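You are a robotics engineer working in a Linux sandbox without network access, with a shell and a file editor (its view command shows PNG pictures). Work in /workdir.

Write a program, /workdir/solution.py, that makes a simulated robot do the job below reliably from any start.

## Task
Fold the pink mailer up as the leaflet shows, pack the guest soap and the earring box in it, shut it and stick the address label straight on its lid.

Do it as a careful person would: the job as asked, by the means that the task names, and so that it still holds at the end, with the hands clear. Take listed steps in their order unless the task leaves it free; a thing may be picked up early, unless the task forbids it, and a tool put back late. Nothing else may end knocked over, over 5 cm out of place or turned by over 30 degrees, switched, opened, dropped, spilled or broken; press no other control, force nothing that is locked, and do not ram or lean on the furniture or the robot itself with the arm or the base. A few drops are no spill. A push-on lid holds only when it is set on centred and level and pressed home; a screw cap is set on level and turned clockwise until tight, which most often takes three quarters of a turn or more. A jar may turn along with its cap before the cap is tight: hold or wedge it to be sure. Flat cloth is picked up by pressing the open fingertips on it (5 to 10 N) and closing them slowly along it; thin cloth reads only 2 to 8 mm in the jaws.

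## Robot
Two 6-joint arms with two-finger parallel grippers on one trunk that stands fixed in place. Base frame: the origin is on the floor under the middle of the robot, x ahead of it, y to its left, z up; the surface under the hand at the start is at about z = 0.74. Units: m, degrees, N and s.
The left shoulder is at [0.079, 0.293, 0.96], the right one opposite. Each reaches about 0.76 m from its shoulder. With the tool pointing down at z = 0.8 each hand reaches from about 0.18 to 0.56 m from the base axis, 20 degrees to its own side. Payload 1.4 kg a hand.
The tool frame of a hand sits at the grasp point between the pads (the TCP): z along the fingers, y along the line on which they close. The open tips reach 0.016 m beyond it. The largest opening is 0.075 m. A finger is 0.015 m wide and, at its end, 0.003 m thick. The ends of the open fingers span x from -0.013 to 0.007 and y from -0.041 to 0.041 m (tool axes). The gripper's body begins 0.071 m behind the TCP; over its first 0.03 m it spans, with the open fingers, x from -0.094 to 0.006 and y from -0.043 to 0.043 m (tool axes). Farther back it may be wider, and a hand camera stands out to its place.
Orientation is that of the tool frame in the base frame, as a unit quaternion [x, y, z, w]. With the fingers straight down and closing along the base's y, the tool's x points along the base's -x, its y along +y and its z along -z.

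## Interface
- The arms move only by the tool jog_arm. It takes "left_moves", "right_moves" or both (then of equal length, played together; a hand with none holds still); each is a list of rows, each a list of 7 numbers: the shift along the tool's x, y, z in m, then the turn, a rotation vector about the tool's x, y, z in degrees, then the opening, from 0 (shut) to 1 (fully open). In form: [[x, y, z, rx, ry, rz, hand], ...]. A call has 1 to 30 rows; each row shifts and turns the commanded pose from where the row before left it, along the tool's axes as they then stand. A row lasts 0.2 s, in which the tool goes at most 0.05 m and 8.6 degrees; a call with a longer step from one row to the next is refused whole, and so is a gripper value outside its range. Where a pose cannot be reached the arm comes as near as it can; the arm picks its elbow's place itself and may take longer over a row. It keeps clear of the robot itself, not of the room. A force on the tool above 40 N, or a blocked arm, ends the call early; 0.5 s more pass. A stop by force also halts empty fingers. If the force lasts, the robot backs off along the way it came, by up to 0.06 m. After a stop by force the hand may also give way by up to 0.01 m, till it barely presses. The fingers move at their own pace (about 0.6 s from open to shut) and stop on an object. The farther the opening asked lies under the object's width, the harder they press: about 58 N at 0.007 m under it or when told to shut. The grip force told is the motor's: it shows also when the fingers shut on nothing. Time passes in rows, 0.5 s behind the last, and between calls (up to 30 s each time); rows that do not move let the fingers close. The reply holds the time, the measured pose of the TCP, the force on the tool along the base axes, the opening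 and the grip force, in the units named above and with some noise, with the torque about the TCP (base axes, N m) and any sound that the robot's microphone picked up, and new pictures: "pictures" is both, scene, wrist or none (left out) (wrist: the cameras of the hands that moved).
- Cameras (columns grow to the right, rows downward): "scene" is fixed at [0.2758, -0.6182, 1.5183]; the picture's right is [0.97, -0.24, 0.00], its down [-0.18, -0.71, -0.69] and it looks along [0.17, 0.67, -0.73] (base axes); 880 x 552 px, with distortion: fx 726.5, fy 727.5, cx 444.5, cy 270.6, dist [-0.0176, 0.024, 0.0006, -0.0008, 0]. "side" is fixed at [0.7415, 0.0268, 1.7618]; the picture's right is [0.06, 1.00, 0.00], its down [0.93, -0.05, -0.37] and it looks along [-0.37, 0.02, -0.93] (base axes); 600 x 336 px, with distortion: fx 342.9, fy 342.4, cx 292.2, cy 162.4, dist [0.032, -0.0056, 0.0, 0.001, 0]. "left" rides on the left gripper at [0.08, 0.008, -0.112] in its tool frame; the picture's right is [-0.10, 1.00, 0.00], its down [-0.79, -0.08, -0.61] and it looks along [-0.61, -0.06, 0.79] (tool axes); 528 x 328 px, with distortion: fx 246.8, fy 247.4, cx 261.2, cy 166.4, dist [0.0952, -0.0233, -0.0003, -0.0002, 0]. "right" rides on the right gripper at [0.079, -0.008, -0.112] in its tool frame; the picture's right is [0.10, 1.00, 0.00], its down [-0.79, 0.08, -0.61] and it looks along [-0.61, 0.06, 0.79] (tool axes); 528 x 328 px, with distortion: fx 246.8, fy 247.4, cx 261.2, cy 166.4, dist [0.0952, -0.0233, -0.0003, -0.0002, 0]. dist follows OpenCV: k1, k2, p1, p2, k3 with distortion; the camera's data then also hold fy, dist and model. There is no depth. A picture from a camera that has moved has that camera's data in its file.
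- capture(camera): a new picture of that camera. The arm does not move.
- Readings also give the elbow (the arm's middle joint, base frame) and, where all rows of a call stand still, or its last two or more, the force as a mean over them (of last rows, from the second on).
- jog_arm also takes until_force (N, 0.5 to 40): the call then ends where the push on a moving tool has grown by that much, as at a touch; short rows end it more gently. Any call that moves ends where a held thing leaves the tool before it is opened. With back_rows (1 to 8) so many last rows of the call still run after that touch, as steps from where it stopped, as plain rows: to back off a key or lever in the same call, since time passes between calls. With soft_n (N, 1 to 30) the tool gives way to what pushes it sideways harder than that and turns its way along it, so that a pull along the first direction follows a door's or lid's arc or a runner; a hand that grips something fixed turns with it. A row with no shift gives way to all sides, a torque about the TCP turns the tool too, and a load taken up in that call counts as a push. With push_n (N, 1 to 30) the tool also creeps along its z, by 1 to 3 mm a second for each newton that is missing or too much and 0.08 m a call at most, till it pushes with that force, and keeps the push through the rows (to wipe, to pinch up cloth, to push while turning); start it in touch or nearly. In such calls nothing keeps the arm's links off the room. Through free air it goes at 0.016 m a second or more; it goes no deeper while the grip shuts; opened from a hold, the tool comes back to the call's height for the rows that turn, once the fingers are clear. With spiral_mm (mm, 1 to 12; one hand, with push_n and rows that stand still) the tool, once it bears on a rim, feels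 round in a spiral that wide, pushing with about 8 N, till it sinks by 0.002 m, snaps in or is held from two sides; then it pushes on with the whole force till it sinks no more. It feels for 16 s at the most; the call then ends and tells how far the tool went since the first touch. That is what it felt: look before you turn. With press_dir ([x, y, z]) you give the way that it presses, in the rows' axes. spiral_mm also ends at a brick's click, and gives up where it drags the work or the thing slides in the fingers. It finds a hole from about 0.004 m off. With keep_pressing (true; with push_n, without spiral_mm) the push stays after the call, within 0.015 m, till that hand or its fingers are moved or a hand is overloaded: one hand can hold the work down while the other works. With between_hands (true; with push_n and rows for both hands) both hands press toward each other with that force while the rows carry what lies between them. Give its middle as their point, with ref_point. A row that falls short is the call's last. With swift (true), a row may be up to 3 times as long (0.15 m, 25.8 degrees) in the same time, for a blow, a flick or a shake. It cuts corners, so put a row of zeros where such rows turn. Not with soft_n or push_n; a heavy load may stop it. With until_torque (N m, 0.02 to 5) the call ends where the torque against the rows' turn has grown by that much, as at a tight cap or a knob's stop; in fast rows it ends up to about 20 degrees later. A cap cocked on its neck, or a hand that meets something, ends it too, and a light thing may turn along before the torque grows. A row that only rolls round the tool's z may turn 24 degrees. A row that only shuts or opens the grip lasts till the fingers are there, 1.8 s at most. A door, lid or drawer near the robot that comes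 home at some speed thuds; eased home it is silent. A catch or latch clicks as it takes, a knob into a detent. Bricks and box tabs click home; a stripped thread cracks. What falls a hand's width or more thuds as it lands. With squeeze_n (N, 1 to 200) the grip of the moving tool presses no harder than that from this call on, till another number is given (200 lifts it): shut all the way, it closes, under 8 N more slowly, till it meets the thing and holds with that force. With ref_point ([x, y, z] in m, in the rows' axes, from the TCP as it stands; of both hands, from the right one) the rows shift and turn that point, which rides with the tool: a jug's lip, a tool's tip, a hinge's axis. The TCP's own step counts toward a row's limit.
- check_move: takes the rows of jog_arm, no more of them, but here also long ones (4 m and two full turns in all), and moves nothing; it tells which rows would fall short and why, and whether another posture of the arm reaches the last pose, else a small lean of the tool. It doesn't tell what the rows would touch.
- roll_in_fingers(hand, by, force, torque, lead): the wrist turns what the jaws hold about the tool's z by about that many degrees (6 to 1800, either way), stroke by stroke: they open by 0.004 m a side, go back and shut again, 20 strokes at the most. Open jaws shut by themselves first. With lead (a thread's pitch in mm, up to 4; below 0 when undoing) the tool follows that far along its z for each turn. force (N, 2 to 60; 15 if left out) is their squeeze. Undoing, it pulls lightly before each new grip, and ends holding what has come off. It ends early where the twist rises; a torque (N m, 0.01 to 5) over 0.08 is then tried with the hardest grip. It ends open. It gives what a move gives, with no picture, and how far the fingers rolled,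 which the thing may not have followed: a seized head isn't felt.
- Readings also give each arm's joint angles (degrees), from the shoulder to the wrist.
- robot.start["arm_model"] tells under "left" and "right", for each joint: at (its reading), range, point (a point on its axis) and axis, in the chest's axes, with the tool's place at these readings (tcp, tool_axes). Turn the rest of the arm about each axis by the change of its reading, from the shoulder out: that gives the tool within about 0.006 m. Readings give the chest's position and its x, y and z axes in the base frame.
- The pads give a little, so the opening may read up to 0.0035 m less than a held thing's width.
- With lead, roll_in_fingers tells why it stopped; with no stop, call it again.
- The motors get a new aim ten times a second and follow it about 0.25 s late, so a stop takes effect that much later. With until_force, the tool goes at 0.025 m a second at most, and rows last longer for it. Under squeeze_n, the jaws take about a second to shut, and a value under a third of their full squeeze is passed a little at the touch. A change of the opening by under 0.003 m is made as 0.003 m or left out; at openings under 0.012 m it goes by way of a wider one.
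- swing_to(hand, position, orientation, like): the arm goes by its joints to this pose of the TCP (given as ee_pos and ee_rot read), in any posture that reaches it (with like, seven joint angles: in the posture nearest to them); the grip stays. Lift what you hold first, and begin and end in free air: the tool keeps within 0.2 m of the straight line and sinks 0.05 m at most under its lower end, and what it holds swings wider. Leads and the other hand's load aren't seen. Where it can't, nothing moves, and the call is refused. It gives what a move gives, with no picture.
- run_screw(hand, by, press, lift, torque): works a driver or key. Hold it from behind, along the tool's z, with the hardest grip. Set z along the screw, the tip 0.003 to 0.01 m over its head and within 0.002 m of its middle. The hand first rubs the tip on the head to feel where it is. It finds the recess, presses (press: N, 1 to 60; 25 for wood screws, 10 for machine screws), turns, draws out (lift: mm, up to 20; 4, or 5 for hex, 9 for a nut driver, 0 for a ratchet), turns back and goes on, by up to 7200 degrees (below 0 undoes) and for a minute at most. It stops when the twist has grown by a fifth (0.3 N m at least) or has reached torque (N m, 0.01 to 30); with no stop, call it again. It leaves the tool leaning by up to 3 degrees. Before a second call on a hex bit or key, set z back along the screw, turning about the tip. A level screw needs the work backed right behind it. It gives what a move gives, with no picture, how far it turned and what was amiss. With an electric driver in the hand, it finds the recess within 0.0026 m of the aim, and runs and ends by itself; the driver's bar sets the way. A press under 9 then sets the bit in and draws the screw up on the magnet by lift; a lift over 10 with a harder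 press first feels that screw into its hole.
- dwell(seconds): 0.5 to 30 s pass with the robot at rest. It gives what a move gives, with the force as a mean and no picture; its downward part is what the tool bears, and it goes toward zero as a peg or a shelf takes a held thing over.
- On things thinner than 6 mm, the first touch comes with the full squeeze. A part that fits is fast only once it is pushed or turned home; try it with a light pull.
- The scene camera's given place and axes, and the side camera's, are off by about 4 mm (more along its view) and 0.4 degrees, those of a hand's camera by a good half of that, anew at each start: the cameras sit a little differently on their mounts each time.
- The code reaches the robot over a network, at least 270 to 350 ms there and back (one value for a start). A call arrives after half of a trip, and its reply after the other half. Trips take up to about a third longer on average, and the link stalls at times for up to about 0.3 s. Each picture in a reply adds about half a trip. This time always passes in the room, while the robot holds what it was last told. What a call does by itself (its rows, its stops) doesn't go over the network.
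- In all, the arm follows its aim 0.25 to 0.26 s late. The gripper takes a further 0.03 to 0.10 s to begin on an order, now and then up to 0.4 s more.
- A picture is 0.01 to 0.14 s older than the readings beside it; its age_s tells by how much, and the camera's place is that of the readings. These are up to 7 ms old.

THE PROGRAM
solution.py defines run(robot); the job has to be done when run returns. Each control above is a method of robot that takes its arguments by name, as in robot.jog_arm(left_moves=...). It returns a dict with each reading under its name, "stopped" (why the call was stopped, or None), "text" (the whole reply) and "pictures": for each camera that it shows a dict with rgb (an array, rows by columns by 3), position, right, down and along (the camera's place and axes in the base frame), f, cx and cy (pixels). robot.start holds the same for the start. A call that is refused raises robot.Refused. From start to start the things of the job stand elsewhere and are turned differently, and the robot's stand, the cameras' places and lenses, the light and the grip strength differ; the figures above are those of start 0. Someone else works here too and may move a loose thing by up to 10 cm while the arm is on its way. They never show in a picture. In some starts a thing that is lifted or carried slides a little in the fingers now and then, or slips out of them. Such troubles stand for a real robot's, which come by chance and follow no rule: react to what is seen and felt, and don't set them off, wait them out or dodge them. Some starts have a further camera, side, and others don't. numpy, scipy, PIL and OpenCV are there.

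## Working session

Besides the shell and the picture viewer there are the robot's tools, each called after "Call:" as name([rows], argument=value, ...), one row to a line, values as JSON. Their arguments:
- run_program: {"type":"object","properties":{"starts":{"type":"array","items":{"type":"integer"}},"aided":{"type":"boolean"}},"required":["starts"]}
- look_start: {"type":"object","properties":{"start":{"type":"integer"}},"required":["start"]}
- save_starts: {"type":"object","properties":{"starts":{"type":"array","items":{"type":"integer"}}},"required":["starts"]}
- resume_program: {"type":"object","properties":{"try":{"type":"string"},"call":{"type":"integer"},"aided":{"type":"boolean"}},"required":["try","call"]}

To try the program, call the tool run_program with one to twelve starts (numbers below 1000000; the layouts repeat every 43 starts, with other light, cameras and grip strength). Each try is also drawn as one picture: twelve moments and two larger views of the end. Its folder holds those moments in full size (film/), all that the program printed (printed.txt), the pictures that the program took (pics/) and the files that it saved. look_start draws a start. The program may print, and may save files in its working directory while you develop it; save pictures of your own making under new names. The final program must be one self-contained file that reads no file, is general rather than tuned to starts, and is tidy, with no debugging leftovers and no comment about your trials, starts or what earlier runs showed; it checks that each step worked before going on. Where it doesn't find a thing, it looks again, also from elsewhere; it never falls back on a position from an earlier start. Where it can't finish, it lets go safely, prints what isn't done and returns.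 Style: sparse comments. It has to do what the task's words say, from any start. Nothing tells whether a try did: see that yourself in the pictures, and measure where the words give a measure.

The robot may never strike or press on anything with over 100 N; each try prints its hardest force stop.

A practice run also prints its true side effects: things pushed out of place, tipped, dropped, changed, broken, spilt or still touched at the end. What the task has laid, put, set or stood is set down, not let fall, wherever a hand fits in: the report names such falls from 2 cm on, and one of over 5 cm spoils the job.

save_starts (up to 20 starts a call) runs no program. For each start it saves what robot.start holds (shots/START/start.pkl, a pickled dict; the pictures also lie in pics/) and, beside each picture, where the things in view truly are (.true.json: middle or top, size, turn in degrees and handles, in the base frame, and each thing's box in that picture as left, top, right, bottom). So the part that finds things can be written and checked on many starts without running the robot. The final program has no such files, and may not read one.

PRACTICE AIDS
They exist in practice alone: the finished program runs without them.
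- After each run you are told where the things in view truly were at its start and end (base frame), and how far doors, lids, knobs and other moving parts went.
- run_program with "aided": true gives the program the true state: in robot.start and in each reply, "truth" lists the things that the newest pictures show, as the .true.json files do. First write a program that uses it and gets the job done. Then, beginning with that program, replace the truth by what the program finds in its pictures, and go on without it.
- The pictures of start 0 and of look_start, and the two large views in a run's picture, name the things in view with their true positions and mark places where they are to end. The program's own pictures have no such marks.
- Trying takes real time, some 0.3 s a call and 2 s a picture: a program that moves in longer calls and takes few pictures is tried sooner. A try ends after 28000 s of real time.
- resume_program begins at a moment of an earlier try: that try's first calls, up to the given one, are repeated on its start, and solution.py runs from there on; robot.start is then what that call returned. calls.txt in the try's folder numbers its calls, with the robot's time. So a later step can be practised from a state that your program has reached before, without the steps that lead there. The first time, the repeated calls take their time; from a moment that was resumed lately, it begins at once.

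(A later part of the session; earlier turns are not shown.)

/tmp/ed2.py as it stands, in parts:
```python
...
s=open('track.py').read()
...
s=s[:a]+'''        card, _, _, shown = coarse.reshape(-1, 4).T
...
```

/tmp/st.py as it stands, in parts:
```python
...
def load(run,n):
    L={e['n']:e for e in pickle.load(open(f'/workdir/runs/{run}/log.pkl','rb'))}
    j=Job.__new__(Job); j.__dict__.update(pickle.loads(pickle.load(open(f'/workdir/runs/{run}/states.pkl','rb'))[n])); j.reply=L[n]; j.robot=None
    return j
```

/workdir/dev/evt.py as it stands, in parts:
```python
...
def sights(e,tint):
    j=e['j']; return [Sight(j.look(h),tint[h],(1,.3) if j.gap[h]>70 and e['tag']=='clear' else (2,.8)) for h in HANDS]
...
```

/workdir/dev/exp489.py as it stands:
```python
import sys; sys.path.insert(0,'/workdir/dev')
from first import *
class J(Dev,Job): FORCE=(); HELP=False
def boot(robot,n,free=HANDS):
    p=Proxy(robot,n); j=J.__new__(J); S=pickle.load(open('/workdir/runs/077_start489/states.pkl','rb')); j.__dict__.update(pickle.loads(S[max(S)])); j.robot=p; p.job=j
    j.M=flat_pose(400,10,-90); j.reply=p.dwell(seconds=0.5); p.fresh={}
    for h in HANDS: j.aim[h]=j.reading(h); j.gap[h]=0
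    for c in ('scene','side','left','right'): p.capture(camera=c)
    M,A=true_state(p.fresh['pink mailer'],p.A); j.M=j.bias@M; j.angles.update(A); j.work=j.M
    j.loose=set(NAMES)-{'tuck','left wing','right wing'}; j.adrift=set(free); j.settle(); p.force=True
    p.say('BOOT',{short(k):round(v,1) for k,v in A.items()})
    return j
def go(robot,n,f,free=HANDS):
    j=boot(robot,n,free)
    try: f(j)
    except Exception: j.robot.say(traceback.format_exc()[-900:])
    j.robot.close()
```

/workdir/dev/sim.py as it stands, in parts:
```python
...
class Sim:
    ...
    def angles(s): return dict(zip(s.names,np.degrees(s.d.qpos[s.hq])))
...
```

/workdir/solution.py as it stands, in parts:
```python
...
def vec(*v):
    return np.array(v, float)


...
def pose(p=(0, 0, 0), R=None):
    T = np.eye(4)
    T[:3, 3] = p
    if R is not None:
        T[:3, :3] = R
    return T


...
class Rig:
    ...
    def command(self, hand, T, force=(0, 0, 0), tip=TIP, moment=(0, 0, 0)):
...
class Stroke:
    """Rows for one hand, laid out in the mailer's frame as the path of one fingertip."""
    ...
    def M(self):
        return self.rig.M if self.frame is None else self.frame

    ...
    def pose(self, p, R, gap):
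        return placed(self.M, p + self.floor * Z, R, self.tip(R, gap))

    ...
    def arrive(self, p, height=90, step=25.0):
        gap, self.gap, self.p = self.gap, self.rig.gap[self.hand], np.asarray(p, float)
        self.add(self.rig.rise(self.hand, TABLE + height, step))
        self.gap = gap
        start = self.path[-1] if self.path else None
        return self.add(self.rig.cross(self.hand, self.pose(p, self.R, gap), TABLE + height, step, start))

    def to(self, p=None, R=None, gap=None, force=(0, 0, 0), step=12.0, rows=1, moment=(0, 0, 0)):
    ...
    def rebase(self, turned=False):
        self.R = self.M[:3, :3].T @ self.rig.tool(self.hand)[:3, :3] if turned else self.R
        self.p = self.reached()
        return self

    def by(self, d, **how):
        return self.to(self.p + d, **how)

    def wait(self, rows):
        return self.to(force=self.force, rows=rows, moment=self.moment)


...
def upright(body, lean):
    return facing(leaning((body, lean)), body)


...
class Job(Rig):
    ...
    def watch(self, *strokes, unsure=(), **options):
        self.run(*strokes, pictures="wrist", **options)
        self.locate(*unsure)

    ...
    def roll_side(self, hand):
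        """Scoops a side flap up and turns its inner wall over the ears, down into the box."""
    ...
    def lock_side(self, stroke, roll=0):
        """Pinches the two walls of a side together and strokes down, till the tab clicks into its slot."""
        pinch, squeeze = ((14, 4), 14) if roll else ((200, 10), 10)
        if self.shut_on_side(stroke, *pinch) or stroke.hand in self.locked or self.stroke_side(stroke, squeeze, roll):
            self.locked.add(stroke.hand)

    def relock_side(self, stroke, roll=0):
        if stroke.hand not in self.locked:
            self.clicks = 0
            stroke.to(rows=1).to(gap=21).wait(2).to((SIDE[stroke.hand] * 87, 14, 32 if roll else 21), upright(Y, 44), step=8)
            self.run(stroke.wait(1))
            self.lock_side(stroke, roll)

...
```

```bash
cd /workdir; cat > /tmp/trimf.py <<'E'
import sys,pickle,glob; sys.path.insert(0,'/workdir/dev')
from first import *
for d in sorted(sum([glob.glob(f'/workdir/runs/{a}*') for a in sys.argv[1:]],[])):
    try: L=pickle.load(open(d+'/log.pkl','rb')); S=pickle.load(open(d+'/sights.pkl','rb'))
    except Exception: continue
    see={s['n']:s['angles'] for s in S}
    out=[]; prev=''; i0=None
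    for i,e in enumerate(L):
        t=e['tag'].split(':')[0]
        if t=='trim_front' and i0 is None: i0=i
        if t=='roll_side' and i0 is not None: break
    if i0 is None: continue
    for e in L[i0-2:i+5]:
        t=e['tag'].split(':')[0]; A=e['A']
        if e['n'] in see: out.append(f"{t[:5]}[F{A['front']:.1f}/{see[e['n']]['front']:.1f} B{A['back']:.0f}]")
        else: out.append(t[:6])
    T=[e['A']['left top'] for e in L[i:i+6] if e['tag'].startswith('watch')]
    print(d[-3:],*out,'T',T[:1])
E
python3 /tmp/trimf.py 074 072 069 | cut -c1-260; ls runs/076_start489 runs/076_start489/pics | head -30
```

```text
348 watch look[F79.2/79.7 B86] trim_f watch look[F90.0/90.2 B86] roll_s roll_s roll_s watch look[F90.0/89.7 B86] T [98.6]
349 watch look[F83.7/84.5 B84] trim_f watch look[F90.6/89.8 B84] roll_s roll_s roll_s watch look[F90.6/80.3 B84] T [90.9]
350 watch look[F81.4/82.7 B87] trim_f watch look[F91.7/90.7 B87] roll_s roll_s roll_s watch look[F91.7/93.1 B87] T [80.1]
351 watch look[F81.6/82.5 B86] trim_f watch look[F89.3/88.0 B86] roll_s roll_s roll_s watch look[F89.3/87.3 B86] T [97.9]
354 watch look[F83.2/84.8 B86] trim_f watch look[F90.4/88.8 B86] roll_s roll_s roll_s watch look[F90.4/88.0 B86] T [97.8]
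355 watch look[F78.9/79.3 B85] trim_f watch look[F84.1/85.1 B85] trim_f watch look[F89.4/88.8 B85] watch look[F89.4/89.4 B87] roll_s roll_s roll_s watch look[F89.4/86.9 B87] T [98.2]
356 watch look[F80.2/82.1 B88] trim_f watch look[F87.9/87.3 B88] roll_s roll_s roll_s watch look[F87.9/87.3 B88] T [98.1]
357 watch look[F80.6/80.0 B88] trim_f watch look[F90.9/91.8 B88] roll_s roll_s roll_s watch look[F90.9/88.9 B88] T [96.9]
358 watch look[F78.3/79.1 B85] trim_f watch look[F85.3/85.2 B85] trim_f watch look[F85.3/85.4 B85] trim_f watch look[F85.3/86.2 B85] roll_s roll_s roll_s watch look T [96.5]
361 watch look[F79.4/80.2 B85] trim_f watch look[F90.7/90.7 B85] roll_s roll_s roll_s watch look[F90.7/87.7 B85] T [96.9]
363 watch look[F79.4/80.6 B87] trim_f watch look[F88.4/87.8 B87] roll_s roll_s roll_s watch look[F88.4/87.5 B87] T [98.1]
365 watch look[F81.6/82.6 B85] trim_f watch look[F83.6/83.6 B85] trim_f watch look[F87.7/86.9 B85] roll_s roll_s roll_s watch look[F87.7/92.2 B85] T [95.6]
345 watch look[F83.1/84.8 B88] trim_f watch look[F91.0/89.3 B88] roll_s roll_s roll_s watch look[F91.0/94.3 B88] T [97.9]
346 watch look[F78.8/79.2 B88] trim_f watch look[F86.7/85.7 B88] trim_f watch look[F86.7/86.8 B88] roll_s roll_s roll_s watch look[F86.7/84.7 B88] T [98.0]
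352 watch look[F82.8/83.1 B86] trim_f watch look[F92.2/91.8 B86] roll_s roll_s roll_s watch look[F92.2/91.4 B86] T [86.7]
366 watch look[F82.4/83.5 B86] trim_f watch look[F88.0/87.2 B86] roll_s roll_s roll_s watch look[F88.0/85.1 B86] T [97.9]
367 watch look[F81.9/82.5 B86] trim_f watch look[F87.0/86.8 B86] roll_s roll_s roll_s watch look[F87.0/84.6 B86] T [89.9]
368 watch look[F80.1/80.6 B87] trim_f watch look[F88.6/88.0 B87] roll_s roll_s roll_s watch look[F88.6/88.2 B87] T [98.7]
369 watch look[F81.8/82.9 B88] trim_f watch look[F90.6/90.5 B88] roll_s roll_s roll_s watch look[F90.6/86.7 B88] T [98.7]
370 watch look[F82.0/82.9 B86] trim_f watch look[F87.8/87.7 B86] roll_s roll_s roll_s watch look[F87.8/89.3 B86] T [98.5]
372 watch look[F72.9/73.6 B88] trim_f watch look[F88.7/74.3 B88] watch look[F88.7/73.6 B80] trim_f watch look[F88.7/72.2 B80] trim_f watch look[F88.7/71.8 B80] trim_f watch look[F88.7/70.2 B80] watch look[F88.7/70.7 B88] roll_s roll_s roll_s watch look[F88.7/7
373 watch look[F79.7/80.2 B86] trim_f watch look[F90.2/90.3 B86] roll_s roll_s roll_s watch look[F90.2/88.6 B86] T [98.7]
375 watch look[F80.4/81.6 B85] trim_f watch look[F86.9/85.9 B85] trim_f watch look[F89.0/88.3 B85] roll_s roll_s roll_s watch look[F89.0/87.9 B85] T [96.5]
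399 watch look[F80.2/82.0 B87] trim_f watch look[F88.1/87.9 B87] roll_s roll_s roll_s watch look[F88.1/89.5 B87] T [99.0]
419 watch look[F81.7/82.0 B88] trim_f watch look[F88.5/89.0 B88] roll_s roll_s roll_s watch look[F88.5/84.2 B88] T [98.5]
420 watch look[F79.3/79.9 B87] trim_f watch look[F89.7/89.6 B87] roll_s roll_s roll_s watch look[F89.7/86.4 B87] T [98.9]
422 watch look[F78.9/79.7 B84] trim_f watch look locate look look[F90.8/72.9 B84] watch look[F90.8/71.1 B77] trim_f watch look[F90.8/70.7 B77] trim_f watch look[F90.8/70.6 B77] trim_f watch look[F90.8/70.4 B77] watch look[F90.8/69.8 B87] watch look[F90.8/69.9 
423 watch look[F80.5/81.0 B86] trim_f watch look[F88.8/87.6 B86] roll_s roll_s roll_s watch look[F88.8/88.9 B86] T [98.5]
424 watch look[F84.4/85.0 B89] trim_f watch look[F84.4/84.4 B89] trim_f watch look[F91.2/91.0 B89] roll_s roll_s roll_s watch look[F91.2/92.4 B89] T [91.9]
425 watch look[F78.6/79.6 B86] trim_f watch look[F88.8/88.6 B86] roll_s roll_s roll_s watch look[F88.8/84.8 B86] T [98.8]
426 watch look[F81.2/81.8 B91] trim_f watch look[F91.4/91.2 B91] watch look[F91.4/91.1 B87] roll_s roll_s roll_s watch look[F91.4/91.9 B87] T [84.3]
427 watch look[F82.8/83.4 B88] trim_f watch look[F90.3/89.7 B88] roll_s roll_s roll_s watch look[F90.3/87.7 B88] T [99.0]
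429 watch look[F79.7/80.8 B87] trim_f watch look[F88.8/86.8 B87] roll_s roll_s roll_s watch look[F88.8/87.3 B87] T [98.5]
431 watch look[F83.2/85.9 B87] trim_f watch look[F92.7/92.0 B87] watch look[F92.7/93.0 B88] roll_s roll_s roll_s watch look[F92.7/91.9 B88] T [78.8]
438 watch look[F81.2/81.5 B87] trim_f watch look[F92.6/92.2 B87] roll_s roll_s roll_s watch look[F92.6/93.5 B87] T [88.4]
444 watch look[F76.1/77.2 B86] trim_f watch look[F88.7/72.5 B86] watch look[F88.7/71.8 B79] trim_f watch look[F89.8/71.9 B79] trim_f watch look[F89.8/71.9 B79] trim_f watch look[F89.8/69.5 B79] watch look[F89.8/69.9 B88] watch look[F89.8/69.7 B86] roll_s roll_
runs/076_start489:
calls.txt
film
film.png
pics
printed.txt
solution.py

runs/076_start489/pics:
000_left.json
000_left.png
000_right.json
000_right.png
000_scene.json
000_scene.png
000_side.json
000_side.png
001_left.json
001_left.png
001_right.json
001_right.png
002_left.json
002_left.png
002_right.json
002_right.png
004_left.json
004_left.png
004_right.json
004_right.png
005_left.json
```

```bash
cd /workdir; sed -n 1,140p dev/core.py; cat runs/076_start489/printed.txt; sed -n 100,200p runs/076_start489/calls.txt | cut -c1-150
```

```text
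import itertools
import re

import cv2
import numpy as np
from scipy.ndimage import grey_erosion, map_coordinates
from scipy.optimize import least_squares
from scipy.spatial.transform import Rotation

# Lengths are in mm and angles in degrees. The mailer's frame has its origin on the table under
# the middle of the base, X to the right and Y toward the lid.
HANDS = ("left", "right")
OTHER = {"left": "right", "right": "left"}
SIDE = {"left": -1, "right": 1}
TABLE = 740.0
X, Y, Z = np.eye(3)
OPEN = 75.0
CARD = 3.0
NEAR, FAR = 170, 760


class Trouble(Exception):
    pass


class Unreachable(Trouble):
    pass


class Blocked(Trouble):
    pass


def vec(*v):
    return np.array(v, float)


def unit(v):
    return np.asarray(v, float) / np.linalg.norm(v)


def sin(a):
    return np.sin(np.radians(a))


def cos(a):
    return np.cos(np.radians(a))


def wrap(a, period=360.0):
    return (a + period / 2) % period - period / 2


def rot(v):
    return cv2.Rodrigues(np.radians(np.asarray(v, float)))[0]


def rotvec(R):
    return np.degrees(cv2.Rodrigues(R)[0].ravel())


def pose(p=(0, 0, 0), R=None):
    T = np.eye(4)
    T[:3, 3] = p
    if R is not None:
        T[:3, :3] = R
    return T


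def inv(T):
    return pose(-T[:3, :3].T @ T[:3, 3], T[:3, :3].T)


def at(T, P):
    return np.asarray(P, float) @ T[:3, :3].T + T[:3, 3]


def about(point, v):
    R = rot(v)
    return pose(point - R @ point, R)


def nudge(x):
    return pose(x[:3], rot(x[3:]))


def offset(T):
    return np.r_[T[:3, 3], rotvec(T[:3, :3])]


def blend(A, B, s):
    R = A[:3, :3] @ rot(s * rotvec(A[:3, :3].T @ B[:3, :3]))
    return pose(A[:3, 3] + s * (B[:3, 3] - A[:3, 3]), R)


def flat_pose(x, y, yaw):
    return pose((x, y, TABLE), rot((0, 0, yaw)))


def yaw_of(T):
    return np.degrees(np.arctan2(T[1, 0], T[0, 0]))


def climb(score, P, steps, turn):
    """Shifts and turns a pose on the table, in ever smaller steps, while its score rises."""
    for step in steps:
        moves = [np.eye(4)] + [nudge(sign * step * e) for e in np.diag(vec(1, 1, 0, 0, 0, turn))[[0, 1, 5]] for sign in (1, -1)]
        for _ in range(6):
            best = np.argmax([score(P @ move) for move in moves])
            P = P @ moves[best]
            if not best:
                break
    return P


def carried(T):
    """Turns a small shift and turn in T's frame into the same motion in T's parent frame."""
    R = T[:3, :3]
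    A = np.zeros((6, 6))
    A[:3, :3] = A[3:, 3:] = R
    A[:3, 3:] = np.cross(T[:3, 3], R.T).T * np.pi / 180
    return A


# ---------------------------------------------------------------- the blank

def make_panels():
    def mirrored(half):
        return half + [(-x, y) for x, y in half[::-1] if x]

    def strip(a, b, ya, yb):
        return [(a, -ya), (b, -yb), (b, yb), (a, ya)]

    panels = {
        "base": (None, (0, 51.5), -X, strip(-93.3, 93.3, 51.5, 51.5)),
        "front": ("base", (0, -51.5), -X, mirrored(
            [(0, -102), (7, -105), (10, -112), (90, -112), (90, -51.5)])),
        "back": (None, (0, 51.5), X, mirrored([(90, 51.5), (90, 112.4)])),
        "lid": ("back", (0, 112.4), X, mirrored([(82.1, 112.4), (82.1, 212.1)])),
        "tuck": ("lid", (0, 212.1), X, mirrored([(79, 212.1), (79, 250), (74, 262), (62, 267)])),
trying again: row 2 (row 2: the arm would meet the robot's body; short by 0.011 m and 0.0 degrees)
locking the side walls: build walls failed: it did not take
locking the side walls: build walls failed: it did not take
locking the side walls: build walls failed: it did not take
Not done: locking the side walls; packing the soap and the earring box; shutting the lid; sticking the label on
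100 359.0 s jog_arm
101 360.3 s jog_arm
102 360.8 s capture
103 366.4 s jog_arm
104 368.9 s jog_arm
105 374.6 s jog_arm
106 377.1 s jog_arm
107 377.7 s capture
108 380.1 s jog_arm
109 380.8 s capture
110 384.7 s jog_arm
111 387.2 s jog_arm
112 387.7 s capture
113 393.3 s jog_arm
114 397.2 s jog_arm
115 400.4 s jog_arm
116 402.7 s jog_arm
117 403.3 s capture
118 406.5 s jog_arm
119 408.4 s jog_arm
120 410.7 s jog_arm
121 412.8 s jog_arm
122 414.8 s jog_arm
123 416.5 s jog_arm
124 419.2 s jog_arm
125 421.9 s jog_arm
126 423.8 s jog_arm
127 425.9 s jog_arm
128 428.2 s jog_arm
129 430.1 s jog_arm
130 431.9 s jog_arm
131 434.8 s jog_arm
132 438.2 s jog_arm
133 440.1 s jog_arm
134 442.8 s jog_arm
135 445.0 s jog_arm
136 446.9 s jog_arm
137 448.6 s jog_arm
138 451.4 s jog_arm
139 454.3 s jog_arm
140 456.3 s jog_arm
141 458.9 s jog_arm
142 461.1 s jog_arm
143 463.1 s jog_arm
144 464.9 s jog_arm
145 467.6 s jog_arm
146 470.6 s jog_arm
147 472.4 s jog_arm
148 474.6 s jog_arm
149 476.8 s jog_arm
150 478.7 s jog_arm
151 482.0 s jog_arm
152 482.5 s capture
153 483.1 s capture
154 487.3 s jog_arm
155 491.3 s jog_arm
156 496.2 s jog_arm
157 498.9 s jog_arm
158 499.8 s capture
159 502.8 s jog_arm
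160 504.8 s jog_arm
161 506.9 s jog_arm
162 509.0 s jog_arm
163 510.9 s jog_arm
164 514.2 s jog_arm
165 516.9 s jog_arm
166 518.9 s jog_arm
167 521.0 s jog_arm
168 523.2 s jog_arm
169 525.1 s jog_arm
170 528.0 s jog_arm
171 531.4 s jog_arm
172 533.3 s jog_arm
173 535.9 s jog_arm
174 538.1 s jog_arm
175 540.0 s jog_arm
176 542.5 s jog_arm
177 545.5 s jog_arm
178 547.5 s jog_arm
179 550.1 s jog_arm
180 552.2 s jog_arm
181 554.1 s jog_arm
182 554.6 s capture
183 555.1 s capture
184 559.9 s jog_arm
185 562.9 s jog_arm
186 567.9 s jog_arm
187 575.9 s jog_arm
188 578.6 s jog_arm
189 580.5 s jog_arm
190 581.2 s capture
191 586.2 s jog_arm
192 589.8 s jog_arm
193 594.4 s jog_arm
194 596.6 s jog_arm
195 597.3 s capture
196 600.2 s jog_arm
197 602.1 s jog_arm
198 604.2 s jog_arm
199 606.3 s jog_arm
200 608.2 s jog_arm
```

```bash
cd /workdir; sed -i 's/j.M=flat_pose(400,10,-90); j.reply=p.dwell(seconds=0.5); p.fresh={}/j.M=None; j.reply=p.dwell(seconds=0.5); j.M=flat_pose(400,10,-90); p.fresh={}/' dev/exp489.py
cat > /tmp/x2.py <<'E'
import sys; sys.path.insert(0,'/workdir/dev')
from exp489 import *
def f(j):
    hold=Stroke(j,'right',np.eye(3)).rebase(True); hold.force=-14*Z
    j.aim['right']=j.command('right',hold.pose(hold.p,hold.R,0),j.M[:3,:3]@hold.force)
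    for y in (-45,-46.5,-48,-50):
        s=Stroke(j,'left',upright(X,25)).arrive((-40,-33,53),85)
        j.run(s.to((-40,y,53),step=6).wait(2))
        j.watch(s.to((-40,-38,56),step=10).by(vec(-10,0,25),step=25).by(vec(-30,-42,20),step=25))
        j.robot.say('front',j.angles['front'])
        if j.angles['front']<89.5: break
    s=j.roll_side('left'); j.lock_side(s)
    j.relock_side(s,0)
def run(robot): go(robot,112,f,['left'])
E
cp /tmp/x2.py solution.py
```

```text
(no output)
```

Call:
resume_program(try="076_start489", call=112, aided=true)

```text
start 489: the program ran to its end; ended at 438 s after 23 calls; force stops 0; side effects: order mailer right back ear is still touched; order mailer left side is still touched; order mailer left inner is still touched; picture: runs/079_start489/film.png
truly, at the start (base frame, m): pink mailer middle [0.402, -0.146, 0.741], turned -65.0 degrees; guest soap middle [0.253, 0.086, 0.749], turned 37.0 degrees; pink mailer inside top [0.406, -0.144, 0.743], turned -65.0 degrees; earring box middle [0.35, 0.159, 0.749], turned -101.0 degrees; address label middle [0.356, -0.455, 0.815], turned -99.0 degrees; pink mailer front wall middle [0.329, -0.181, 0.741], turned to 0.0 degrees (shut 90.0, open 0.0); pink mailer left inner wall middle [0.321, 0.027, 0.741], turned to -0.0 degrees (shut 90.0, open 0.0); pink mailer left wall top middle [0.335, -0.003, 0.741], turned to -0.0 degrees (shut 90.0, open 0.0); pink mailer right front ear middle [0.378, -0.282, 0.741], turned to -0.0 degrees (shut 90.0, open 0.0); pink mailer left outer wall middle [0.349, -0.033, 0.741], turned to -0.0 degrees (shut 90.0, open 0.0); pink mailer left front ear middle [0.281, -0.078, 0.741], turned to -0.0 degrees (shut 90.0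, open 0.0); pink mailer right outer wall middle [0.455, -0.258, 0.741], turned to -0.0 degrees (shut 90.0, open 0.0); pink mailer left back ear middle [0.427, -0.009, 0.741], turned to 0.0 degrees (shut 90.0, open 0.0); pink mailer right wall top middle [0.47, -0.288, 0.741], turned to -0.0 degrees (shut 90.0, open 0.0); pink mailer right inner wall middle [0.484, -0.318, 0.741], turned to -0.0 degrees (shut 90.0, open 0.0); pink mailer back wall middle [0.477, -0.11, 0.741], turned to -0.0 degrees (shut 90.0, open 0.0)
truly, at the end (base frame, m): pink mailer middle [0.386, 0.002, 0.742], turned -95.0 degrees; guest soap middle [0.396, 0.317, 0.749], turned 158.0 degrees; pink mailer inside top [0.39, 0.002, 0.744], turned -95.0 degrees; earring box middle [0.548, 0.317, 0.749], turned -111.0 degrees; address label middle [0.356, -0.455, 0.815], turned -99.0 degrees; pink mailer left back ear middle [0.425, 0.089, 0.772], turned to 89.5 degrees (shut 90.0, open 0.0); pink mailer left outer wall middle [0.394, 0.095, 0.773], turned to 89.8 degrees (shut 90.0, open 0.0); pink mailer left inner wall middle [0.394, 0.089, 0.774], turned to 98.0 degrees (shut 90.0, open 0.0); pink mailer right back ear middle [0.41, -0.09, 0.772], turned to 89.4 degrees (shut 90.0, open 0.0); pink mailer left wall top middle [0.394, 0.092, 0.804], turned to 82.5 degrees (shut 90.0, open 0.0); pink mailer right outer wall middle [0.376, -0.116, 0.759], turned to 33.3 degrees (shut 90.0, open 0.0); pink mailer left front ear middle [0.364, 0.095, 0.772], turned to 89.5 degrees (shut 90.0, open 0.0); pink mailer right front ear middle [0.349, -0.083, 0.772], turned to 95.0 degrees (shut 90.0, open 0.0); pink mailer right wall top middle [0.374, -0.144, 0.778], turned to 1.0 degrees (shut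 90.0, open 0.0); pink mailer right lid wing middle [0.438, -0.107, 0.852], turned to 0.0 degrees (shut 90.0, open 0.0); pink mailer right inner wall middle [0.372, -0.171, 0.797], turned to 1.1 degrees (shut 90.0, open 0.0)
truly, parts that move: pink mailer front wall turns from 90 (shut) to 0 (open) degrees: 0 at the start, 0 to 92.3 on the way, 86.2 at the end; pink mailer left inner wall turns from 90 (shut) to 0 (open) degrees: -0 at the start, -0 to 110.1 on the way, 98 at the end; pink mailer left wall top turns from 90 (shut) to 0 (open) degrees: -0 at the start, -0 to 95.7 on the way, 82.5 at the end; pink mailer right front ear turns from 90 (shut) to 0 (open) degrees: -0 at the start, -0 to 95 on the way, 95 at the end; pink mailer left outer wall turns from 90 (shut) to 0 (open) degrees: -0 at the start, -0 to 90.5 on the way, 89.8 at the end; pink mailer left front ear turns from 90 (shut) to 0 (open) degrees: -0 at the start, -0 to 91.6 on the way, 89.5 at the end; pink mailer right outer wall turns from 90 (shut) to 0 (open) degrees: -0 at the start, -0 to 33.4 on the way, 33.3 at the end; pink mailer left back ear turns from 90 (shut) to 0 (open) degrees: 0 at the start, 0 to 90.9 on the way, 89.5 at the end
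```

```bash
cd /workdir; cp dev/final_075.py solution.py; cut -c1-230 runs/079_start489/log.txt
```

```text
113 389s boot:6 B=85 F=92 LFE=91 LT=1 L=0 RBE=87 RFE=95 RI=1 RT=1 RW=33 RWg=0
114 389s boot:8 M(5,-11,-7) B=85 F=92 LFE=91 LT=1 L=0 RBE=87 RFE=95 RI=1 RT=1 RW=33 RWg=0
115 389s boot:8 M(5,-11,-7) B=85 F=92 LFE=91 LT=1 L=0 RBE=87 RFE=95 RI=1 RT=1 RW=33 RWg=0
116 389s boot:8 M(5,-11,-7) B=85 F=92 LFE=91 LT=1 L=0 RBE=87 RFE=95 RI=1 RT=1 RW=33 RWg=0
117 389s boot:8 M(5,-11,-7) B=85 F=92 LFE=91 LT=1 L=0 RBE=87 RFE=95 RI=1 RT=1 RW=33 RWg=0
118 393s settle:870 l[-70.9 -81.8 102.2] F[0 0 0] w0.0 r[95.4 27.7 39.5] F[ 0 -2 11] w2.0 M(7,2,-2) B=85 F=92 LFE=91 LT=1 L=0 RBE=87 RFE=95 RI=1 RT=1 RW=33 RWg=0
BOOT {'RBE': 87.3, 'RW': 33.4, 'RFE': 95.0, 'RT': 1.0, 'RWg': 0.0, 'RI': 1.1, 'B': 0, 'LFE': 91.2, 'F': 92.3, 'L': 0.1, 'LT': 1.0}
119 396s f:8 l[-37.3 -45.   53.1] F[ 2  4 -2] w0.0 M(7,2,-2) B=85 F=91 LBE=90 LFE=91 LW=33 RBE=87 RFE=95 RI=1 RT=1 RW=33 RWg=0
120 398s watch:259 l[-75.5 -77.5 102.5] F[1 2 0] w0.0 M(7,2,-2) B=85 F=91 LFE=91 LT=1 L=0 RBE=87 RFE=95 RI=1 RT=1 RW=33 RWg=0
121 398s look:940 M(7,2,-2) B=85 F=91 LFE=91 LT=1 L=0 RBE=87 RFE=95 RI=1 RT=1 RW=33 RWg=0
   see 0.70 0.1s [ 3 -1  1] B:80/85 L:5/0
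front 92.02173013491148
122 402s f:8 l[-35.3 -48.4  53.6] F[ 2  4 -1] w0.0 M(4,3,-3) B=85 F=86 LBE=90 LFE=91 LW=33 RBE=87 RFE=95 RI=1 RT=1 RW=33 RWg=0
123 405s watch:259 l[-75.4 -78.4 101.8] F[3 3 0] w0.0 M(4,3,-3) B=85 F=86 LFE=91 LT=1 L=0 RBE=87 RFE=95 RI=1 RT=1 RW=33 RWg=0
124 405s look:940 M(4,3,-3) B=85 F=86 LFE=91 LT=1 L=0 RBE=87 RFE=95 RI=1 RT=1 RW=33 RWg=0
   see 0.73 0.0s [3 0 1] L:4/0
front 88.14973484142675
125 411s roll_side:606 l[-207.2   20.    11.9] F[0 0 3] w0.0 M(4,2,-3) B=85 F=86 LI=1 LT=1 LW=33 RBE=87 RFE=95 RI=1 RT=1 RW=33 RWg=0
126 416s roll_side:610 l[-80.7  21.7  61.7] F[-1 -3  5] w69.7 M(4,2,-3) LBE=91 LFE=91 LI=13 LT=58 LW=90 LWg=1 RBE=87 RFE=95 RT=1 RW=33 RWg=0
127 420s roll_side:613 l[-78.1  28.6  32.5] F[-2 -1  4] w35.0 M(5,2,-3) LBE=90 LFE=92 LI=48 LT=96 LW=90 RBE=88 RFE=95 RI=1 RT=1 RW=33 RWg=0
128 423s watch:259 l[-82.6  26.2  30.7] F[0 2 0] w25.1 M(5,1,-2) LBE=89 LFE=92 LI=62 LT=95 LW=90 RBE=88 RFE=95 RI=1 RT=1 RW=33 RWg=0
129 423s look:940 M(5,1,-2) LBE=89 LFE=92 LI=62 LT=95 LW=90 RBE=88 RFE=95 RI=1 RT=1 RW=33 RWg=0
   see 0.95 0.1s [ 3 -1  0] LI:94/62 LBE:0/89 LT:84/95
130 426s shut_on_side:636 l[-86.6  22.6  28.2] F[-3 -1 11] w13.9 M(5,0,-1) LBE=91 LFE=91 LI=99 LT=73 LW=90 RBE=89 RFE=95 RI=1 RT=1 RW=33 RWg=0
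131 429s shut_on_side:638 l[-89.1  22.4  28.2] F[ 3  4 10] w8.4 M(6,0,-1) LBE=90 LFE=90 LI=110 LT=70 LW=90 RBE=90 RFE=95 RI=1 RT=1 RW=33 RWg=0
132 431s stroke_side:644 l[-89.2  24.   30.4] F[1 2 2] w9.0 M(6,0,-1) LBE=90 LFE=90 LI=110 LT=70 LW=90 RBE=90 RFE=95 RI=1 RT=1 RW=33 RWg=0
133 434s stroke_side:648 l[-90.3  22.4  25.4] F[-3 -6 18] w9.2 M(6,0,-1) LBE=90 LFE=90 LI=99 LT=82 LW=90 RBE=90 RFE=95 RI=1 RT=1 RW=33 RWg=0 !! heard: click
134 436s stroke_side:648 l[-90.4  22.   18.7] F[-1 -2 16] w9.2 M(6,0,-1) LBE=90 LFE=90 LI=98 LT=82 LW=90 RBE=90 RFE=95 RI=1 RT=1 RW=33 RWg=0
135 438s stroke_side:650 l[-91.4  25.3  21.1] F[ 0 -3 10] w8.6 M(6,0,-1,t1) LBE=90 LFE=90 LI=98 LT=82 LW=90 RBE=89 RFE=95 RI=1 RT=1 RW=33 RWg=0
wall 105
```

```bash
cd /workdir; cp /tmp/x1.py solution.py
```

```text
(no output)
```

Call:
resume_program(try="076_start489", call=112, aided=true)

```text
start 489: the program ran to its end; ended at 423 s after 16 calls; force stops 0; side effects: order mailer right back ear is still touched; order mailer left side is still touched; order mailer left inner is still touched; order mailer right dust is still touched; picture: runs/080_start489/film.png
truly, at the start (base frame, m): pink mailer middle [0.402, -0.146, 0.741], turned -65.0 degrees; guest soap middle [0.253, 0.086, 0.749], turned 37.0 degrees; pink mailer inside top [0.406, -0.144, 0.743], turned -65.0 degrees; earring box middle [0.35, 0.159, 0.749], turned -101.0 degrees; address label middle [0.356, -0.455, 0.815], turned -99.0 degrees; pink mailer front wall middle [0.329, -0.181, 0.741], turned to 0.0 degrees (shut 90.0, open 0.0); pink mailer left inner wall middle [0.321, 0.027, 0.741], turned to -0.0 degrees (shut 90.0, open 0.0); pink mailer left wall top middle [0.335,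 -0.003, 0.741], turned to -0.0 degrees (shut 90.0, open 0.0); pink mailer right front ear middle [0.378, -0.282, 0.741], turned to -0.0 degrees (shut 90.0, open 0.0); pink mailer left outer wall middle [0.349, -0.033, 0.741], turned to -0.0 degrees (shut 90.0, open 0.0); pink mailer left front ear middle [0.281, -0.078, 0.741], turned to -0.0 degrees (shut 90.0, open 0.0); pink mailer right outer wall middle [0.455, -0.258, 0.741], turned to -0.0 degrees (shut 90.0, open 0.0); pink mailer left back ear middle [0.427, -0.009, 0.741], turned to 0.0 degrees (shut 90.0, open 0.0); pink mailer right wall top middle [0.47, -0.288, 0.741], turned to -0.0 degrees (shut 90.0, open 0.0); pink mailer right inner wall middle [0.484, -0.318, 0.741], turned to -0.0 degrees (shut 90.0, open 0.0); pink mailer back wall middle [0.477, -0.11, 0.741], turned to -0.0 degrees (shut 90.0, open 0.0)
truly, at the end (base frame, m): pink mailer middle [0.388, 0.003, 0.742], turned -96.0 degrees; guest soap middle [0.396, 0.317, 0.749], turned 158.0 degrees; pink mailer inside top [0.392, 0.003, 0.744], turned -96.0 degrees; earring box middle [0.548, 0.317, 0.749], turned -111.0 degrees; address label middle [0.356, -0.455, 0.815], turned -99.0 degrees; pink mailer left back ear middle [0.429, 0.09, 0.772], turned to 89.5 degrees (shut 90.0, open 0.0); pink mailer left outer wall middle [0.399, 0.096, 0.773], turned to 89.8 degrees (shut 90.0, open 0.0); pink mailer left inner wall middle [0.398, 0.09, 0.775], turned to 100.6 degrees (shut 90.0, open 0.0); pink mailer right back ear middle [0.41, -0.09, 0.772], turned to 88.1 degrees (shut 90.0, open 0.0); pink mailer left wall top middle [0.399, 0.093, 0.804], turned to 79.8 degrees (shut 90.0, open 0.0); pink mailer right outer wall middle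 [0.376, -0.115, 0.759], turned to 33.3 degrees (shut 90.0, open 0.0); pink mailer right front ear middle [0.351, -0.081, 0.771], turned to 95.0 degrees (shut 90.0, open 0.0); pink mailer left front ear middle [0.37, 0.096, 0.771], turned to 89.5 degrees (shut 90.0, open 0.0); pink mailer right wall top middle [0.373, -0.143, 0.778], turned to 1.0 degrees (shut 90.0, open 0.0); pink mailer right lid wing middle [0.438, -0.107, 0.852], turned to 0.0 degrees (shut 90.0, open 0.0); pink mailer right inner wall middle [0.37, -0.17, 0.797], turned to 1.1 degrees (shut 90.0, open 0.0)
truly, parts that move: pink mailer front wall turns from 90 (shut) to 0 (open) degrees: 0 at the start, 0 to 92.3 on the way, 92.3 at the end; pink mailer left inner wall turns from 90 (shut) to 0 (open) degrees: -0 at the start, -0 to 110.9 on the way, 100.6 at the end; pink mailer left wall top turns from 90 (shut) to 0 (open) degrees: -0 at the start, -0 to 79.8 on the way, 79.8 at the end; pink mailer right front ear turns from 90 (shut) to 0 (open) degrees: -0 at the start, -0 to 95 on the way, 95 at the end; pink mailer left outer wall turns from 90 (shut) to 0 (open) degrees: -0 at the start, -0 to 90.4 on the way, 89.8 at the end; pink mailer left front ear turns from 90 (shut) to 0 (open) degrees: -0 at the start, -0 to 91.2 on the way, 89.5 at the end; pink mailer right outer wall turns from 90 (shut) to 0 (open) degrees: -0 at the start, -0 to 33.4 on the way, 33.3 at the end; pink mailer left back ear turns from 90 (shut) to 0 (open) degrees: 0 at the start, 0 to 90.7 on the way, 89.5 at the end
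```

```bash
cd /workdir; cp dev/final_075.py solution.py; cut -c1-200 runs/080_start489/log.txt | tail -n +8
```

```text
119 399s roll_side:606 l[-206.6   19.4   11.4] F[-1  1  2] w0.0 M(7,2,-2) B=85 F=92 LI=1 LT=1 LW=33 RBE=87 RFE=95 RI=1 RT=1 RW=33 RWg=0
120 404s roll_side:610 l[-81.2  23.2  62.7] F[-2 -2  4] w69.7 M(7,2,-2) LBE=91 LFE=91 LI=13 LT=56 LW=90 LWg=1 RBE=88 RFE=95 RT=1 RW=33 RWg=0
121 407s roll_side:613 l[-77.4  28.4  31.8] F[-1  0  5] w33.4 M(8,1,-1) LBE=89 LFE=91 LI=70 LT=78 LW=88 RBE=88 RFE=95 RI=1 RT=1 RW=33 RWg=0
122 410s watch:259 l[-82.9  26.6  30.6] F[ 1  2 -1] w23.8 M(8,1,-1) LBE=89 LFE=90 LI=82 LT=78 LW=89 RBE=88 RFE=95 RI=1 RT=1 RW=33 RWg=0
123 410s look:940 M(8,1,-1) LBE=89 LFE=90 LI=82 LT=78 LW=89 RBE=88 RFE=95 RI=1 RT=1 RW=33 RWg=0
   see 0.75 0.1s [ 3  5 -1] LBE:0/89 LI:94/82
124 414s shut_on_side:636 l[-90.5  21.8  28.1] F[ 0  0 11] w8.4 M(5,-3,-1) LBE=90 LFE=90 LI=111 LT=69 LW=90 RBE=88 RFE=95 RI=1 RT=1 RW=33 RWg=0
125 416s stroke_side:644 l[-90.6  23.7  29.8] F[-2 -4  4] w9.0 M(5,-3,-1) LBE=90 LFE=90 LI=111 LT=69 LW=90 RBE=88 RFE=95 RI=1 RT=1 RW=33 RWg=0
126 418s stroke_side:648 l[-92.   22.6  23.9] F[-3 -3 17] w9.5 M(5,-3,-1) LBE=90 LFE=90 LI=101 LT=80 LW=90 RBE=88 RFE=95 RI=1 RT=1 RW=33 RWg=0 !! heard: click
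127 421s stroke_side:648 l[-92.5  22.2  17.7] F[ 0 -2 15] w9.2 M(5,-3,-1) LBE=90 LFE=90 LI=101 LT=80 LW=90 RBE=88 RFE=95 RI=1 RT=1 RW=33 RWg=0
128 423s stroke_side:650 l[-92.9  25.1  19.9] F[ 1 -3 11] w8.6 M(5,-3,-1,t1) LBE=90 LFE=90 LI=101 LT=80 LW=90 RBE=88 RFE=95 RI=1 RT=1 RW=33 RWg=0
wall 67
```

```bash
cd /workdir; cat runs/077_start489/solution.py | head -20; grep -n "" runs/077_start489/log.txt | cut -c1-200 | sed -n 135,215p; cat runs/078_start489/solution.py | head -20; cat runs/078_start489/printed.txt | head
```

```text
import sys; sys.path.insert(0,'/workdir/dev')
from first import *
class J(Dev,Job): FORCE=(); HELP=False
def run(robot): runjob(robot,J,lambda j:script(j,0,1))
import sys; sys.path.insert(0,'/workdir/dev')
from exp489 import *
def f(j):
    hold=Stroke(j,'right',np.eye(3)).rebase(True); hold.force=-14*Z
    j.aim['right']=j.command('right',hold.pose(hold.p,hold.R,0),j.M[:3,:3]@hold.force)
    s=j.roll_side('left'); j.lock_side(s)
    j.relock_side(s,0)
def run(robot): go(robot,112,f,['left'])
Traceback (most recent call last):
  File "solution.py", line 8, in run
    def run(robot): go(robot,112,f,['left'])
                    ~~^^^^^^^^^^^^^^^^^^^^^^
  File "/workdir/dev/exp489.py", line 14, in go
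    j=boot(robot,n,free)
```

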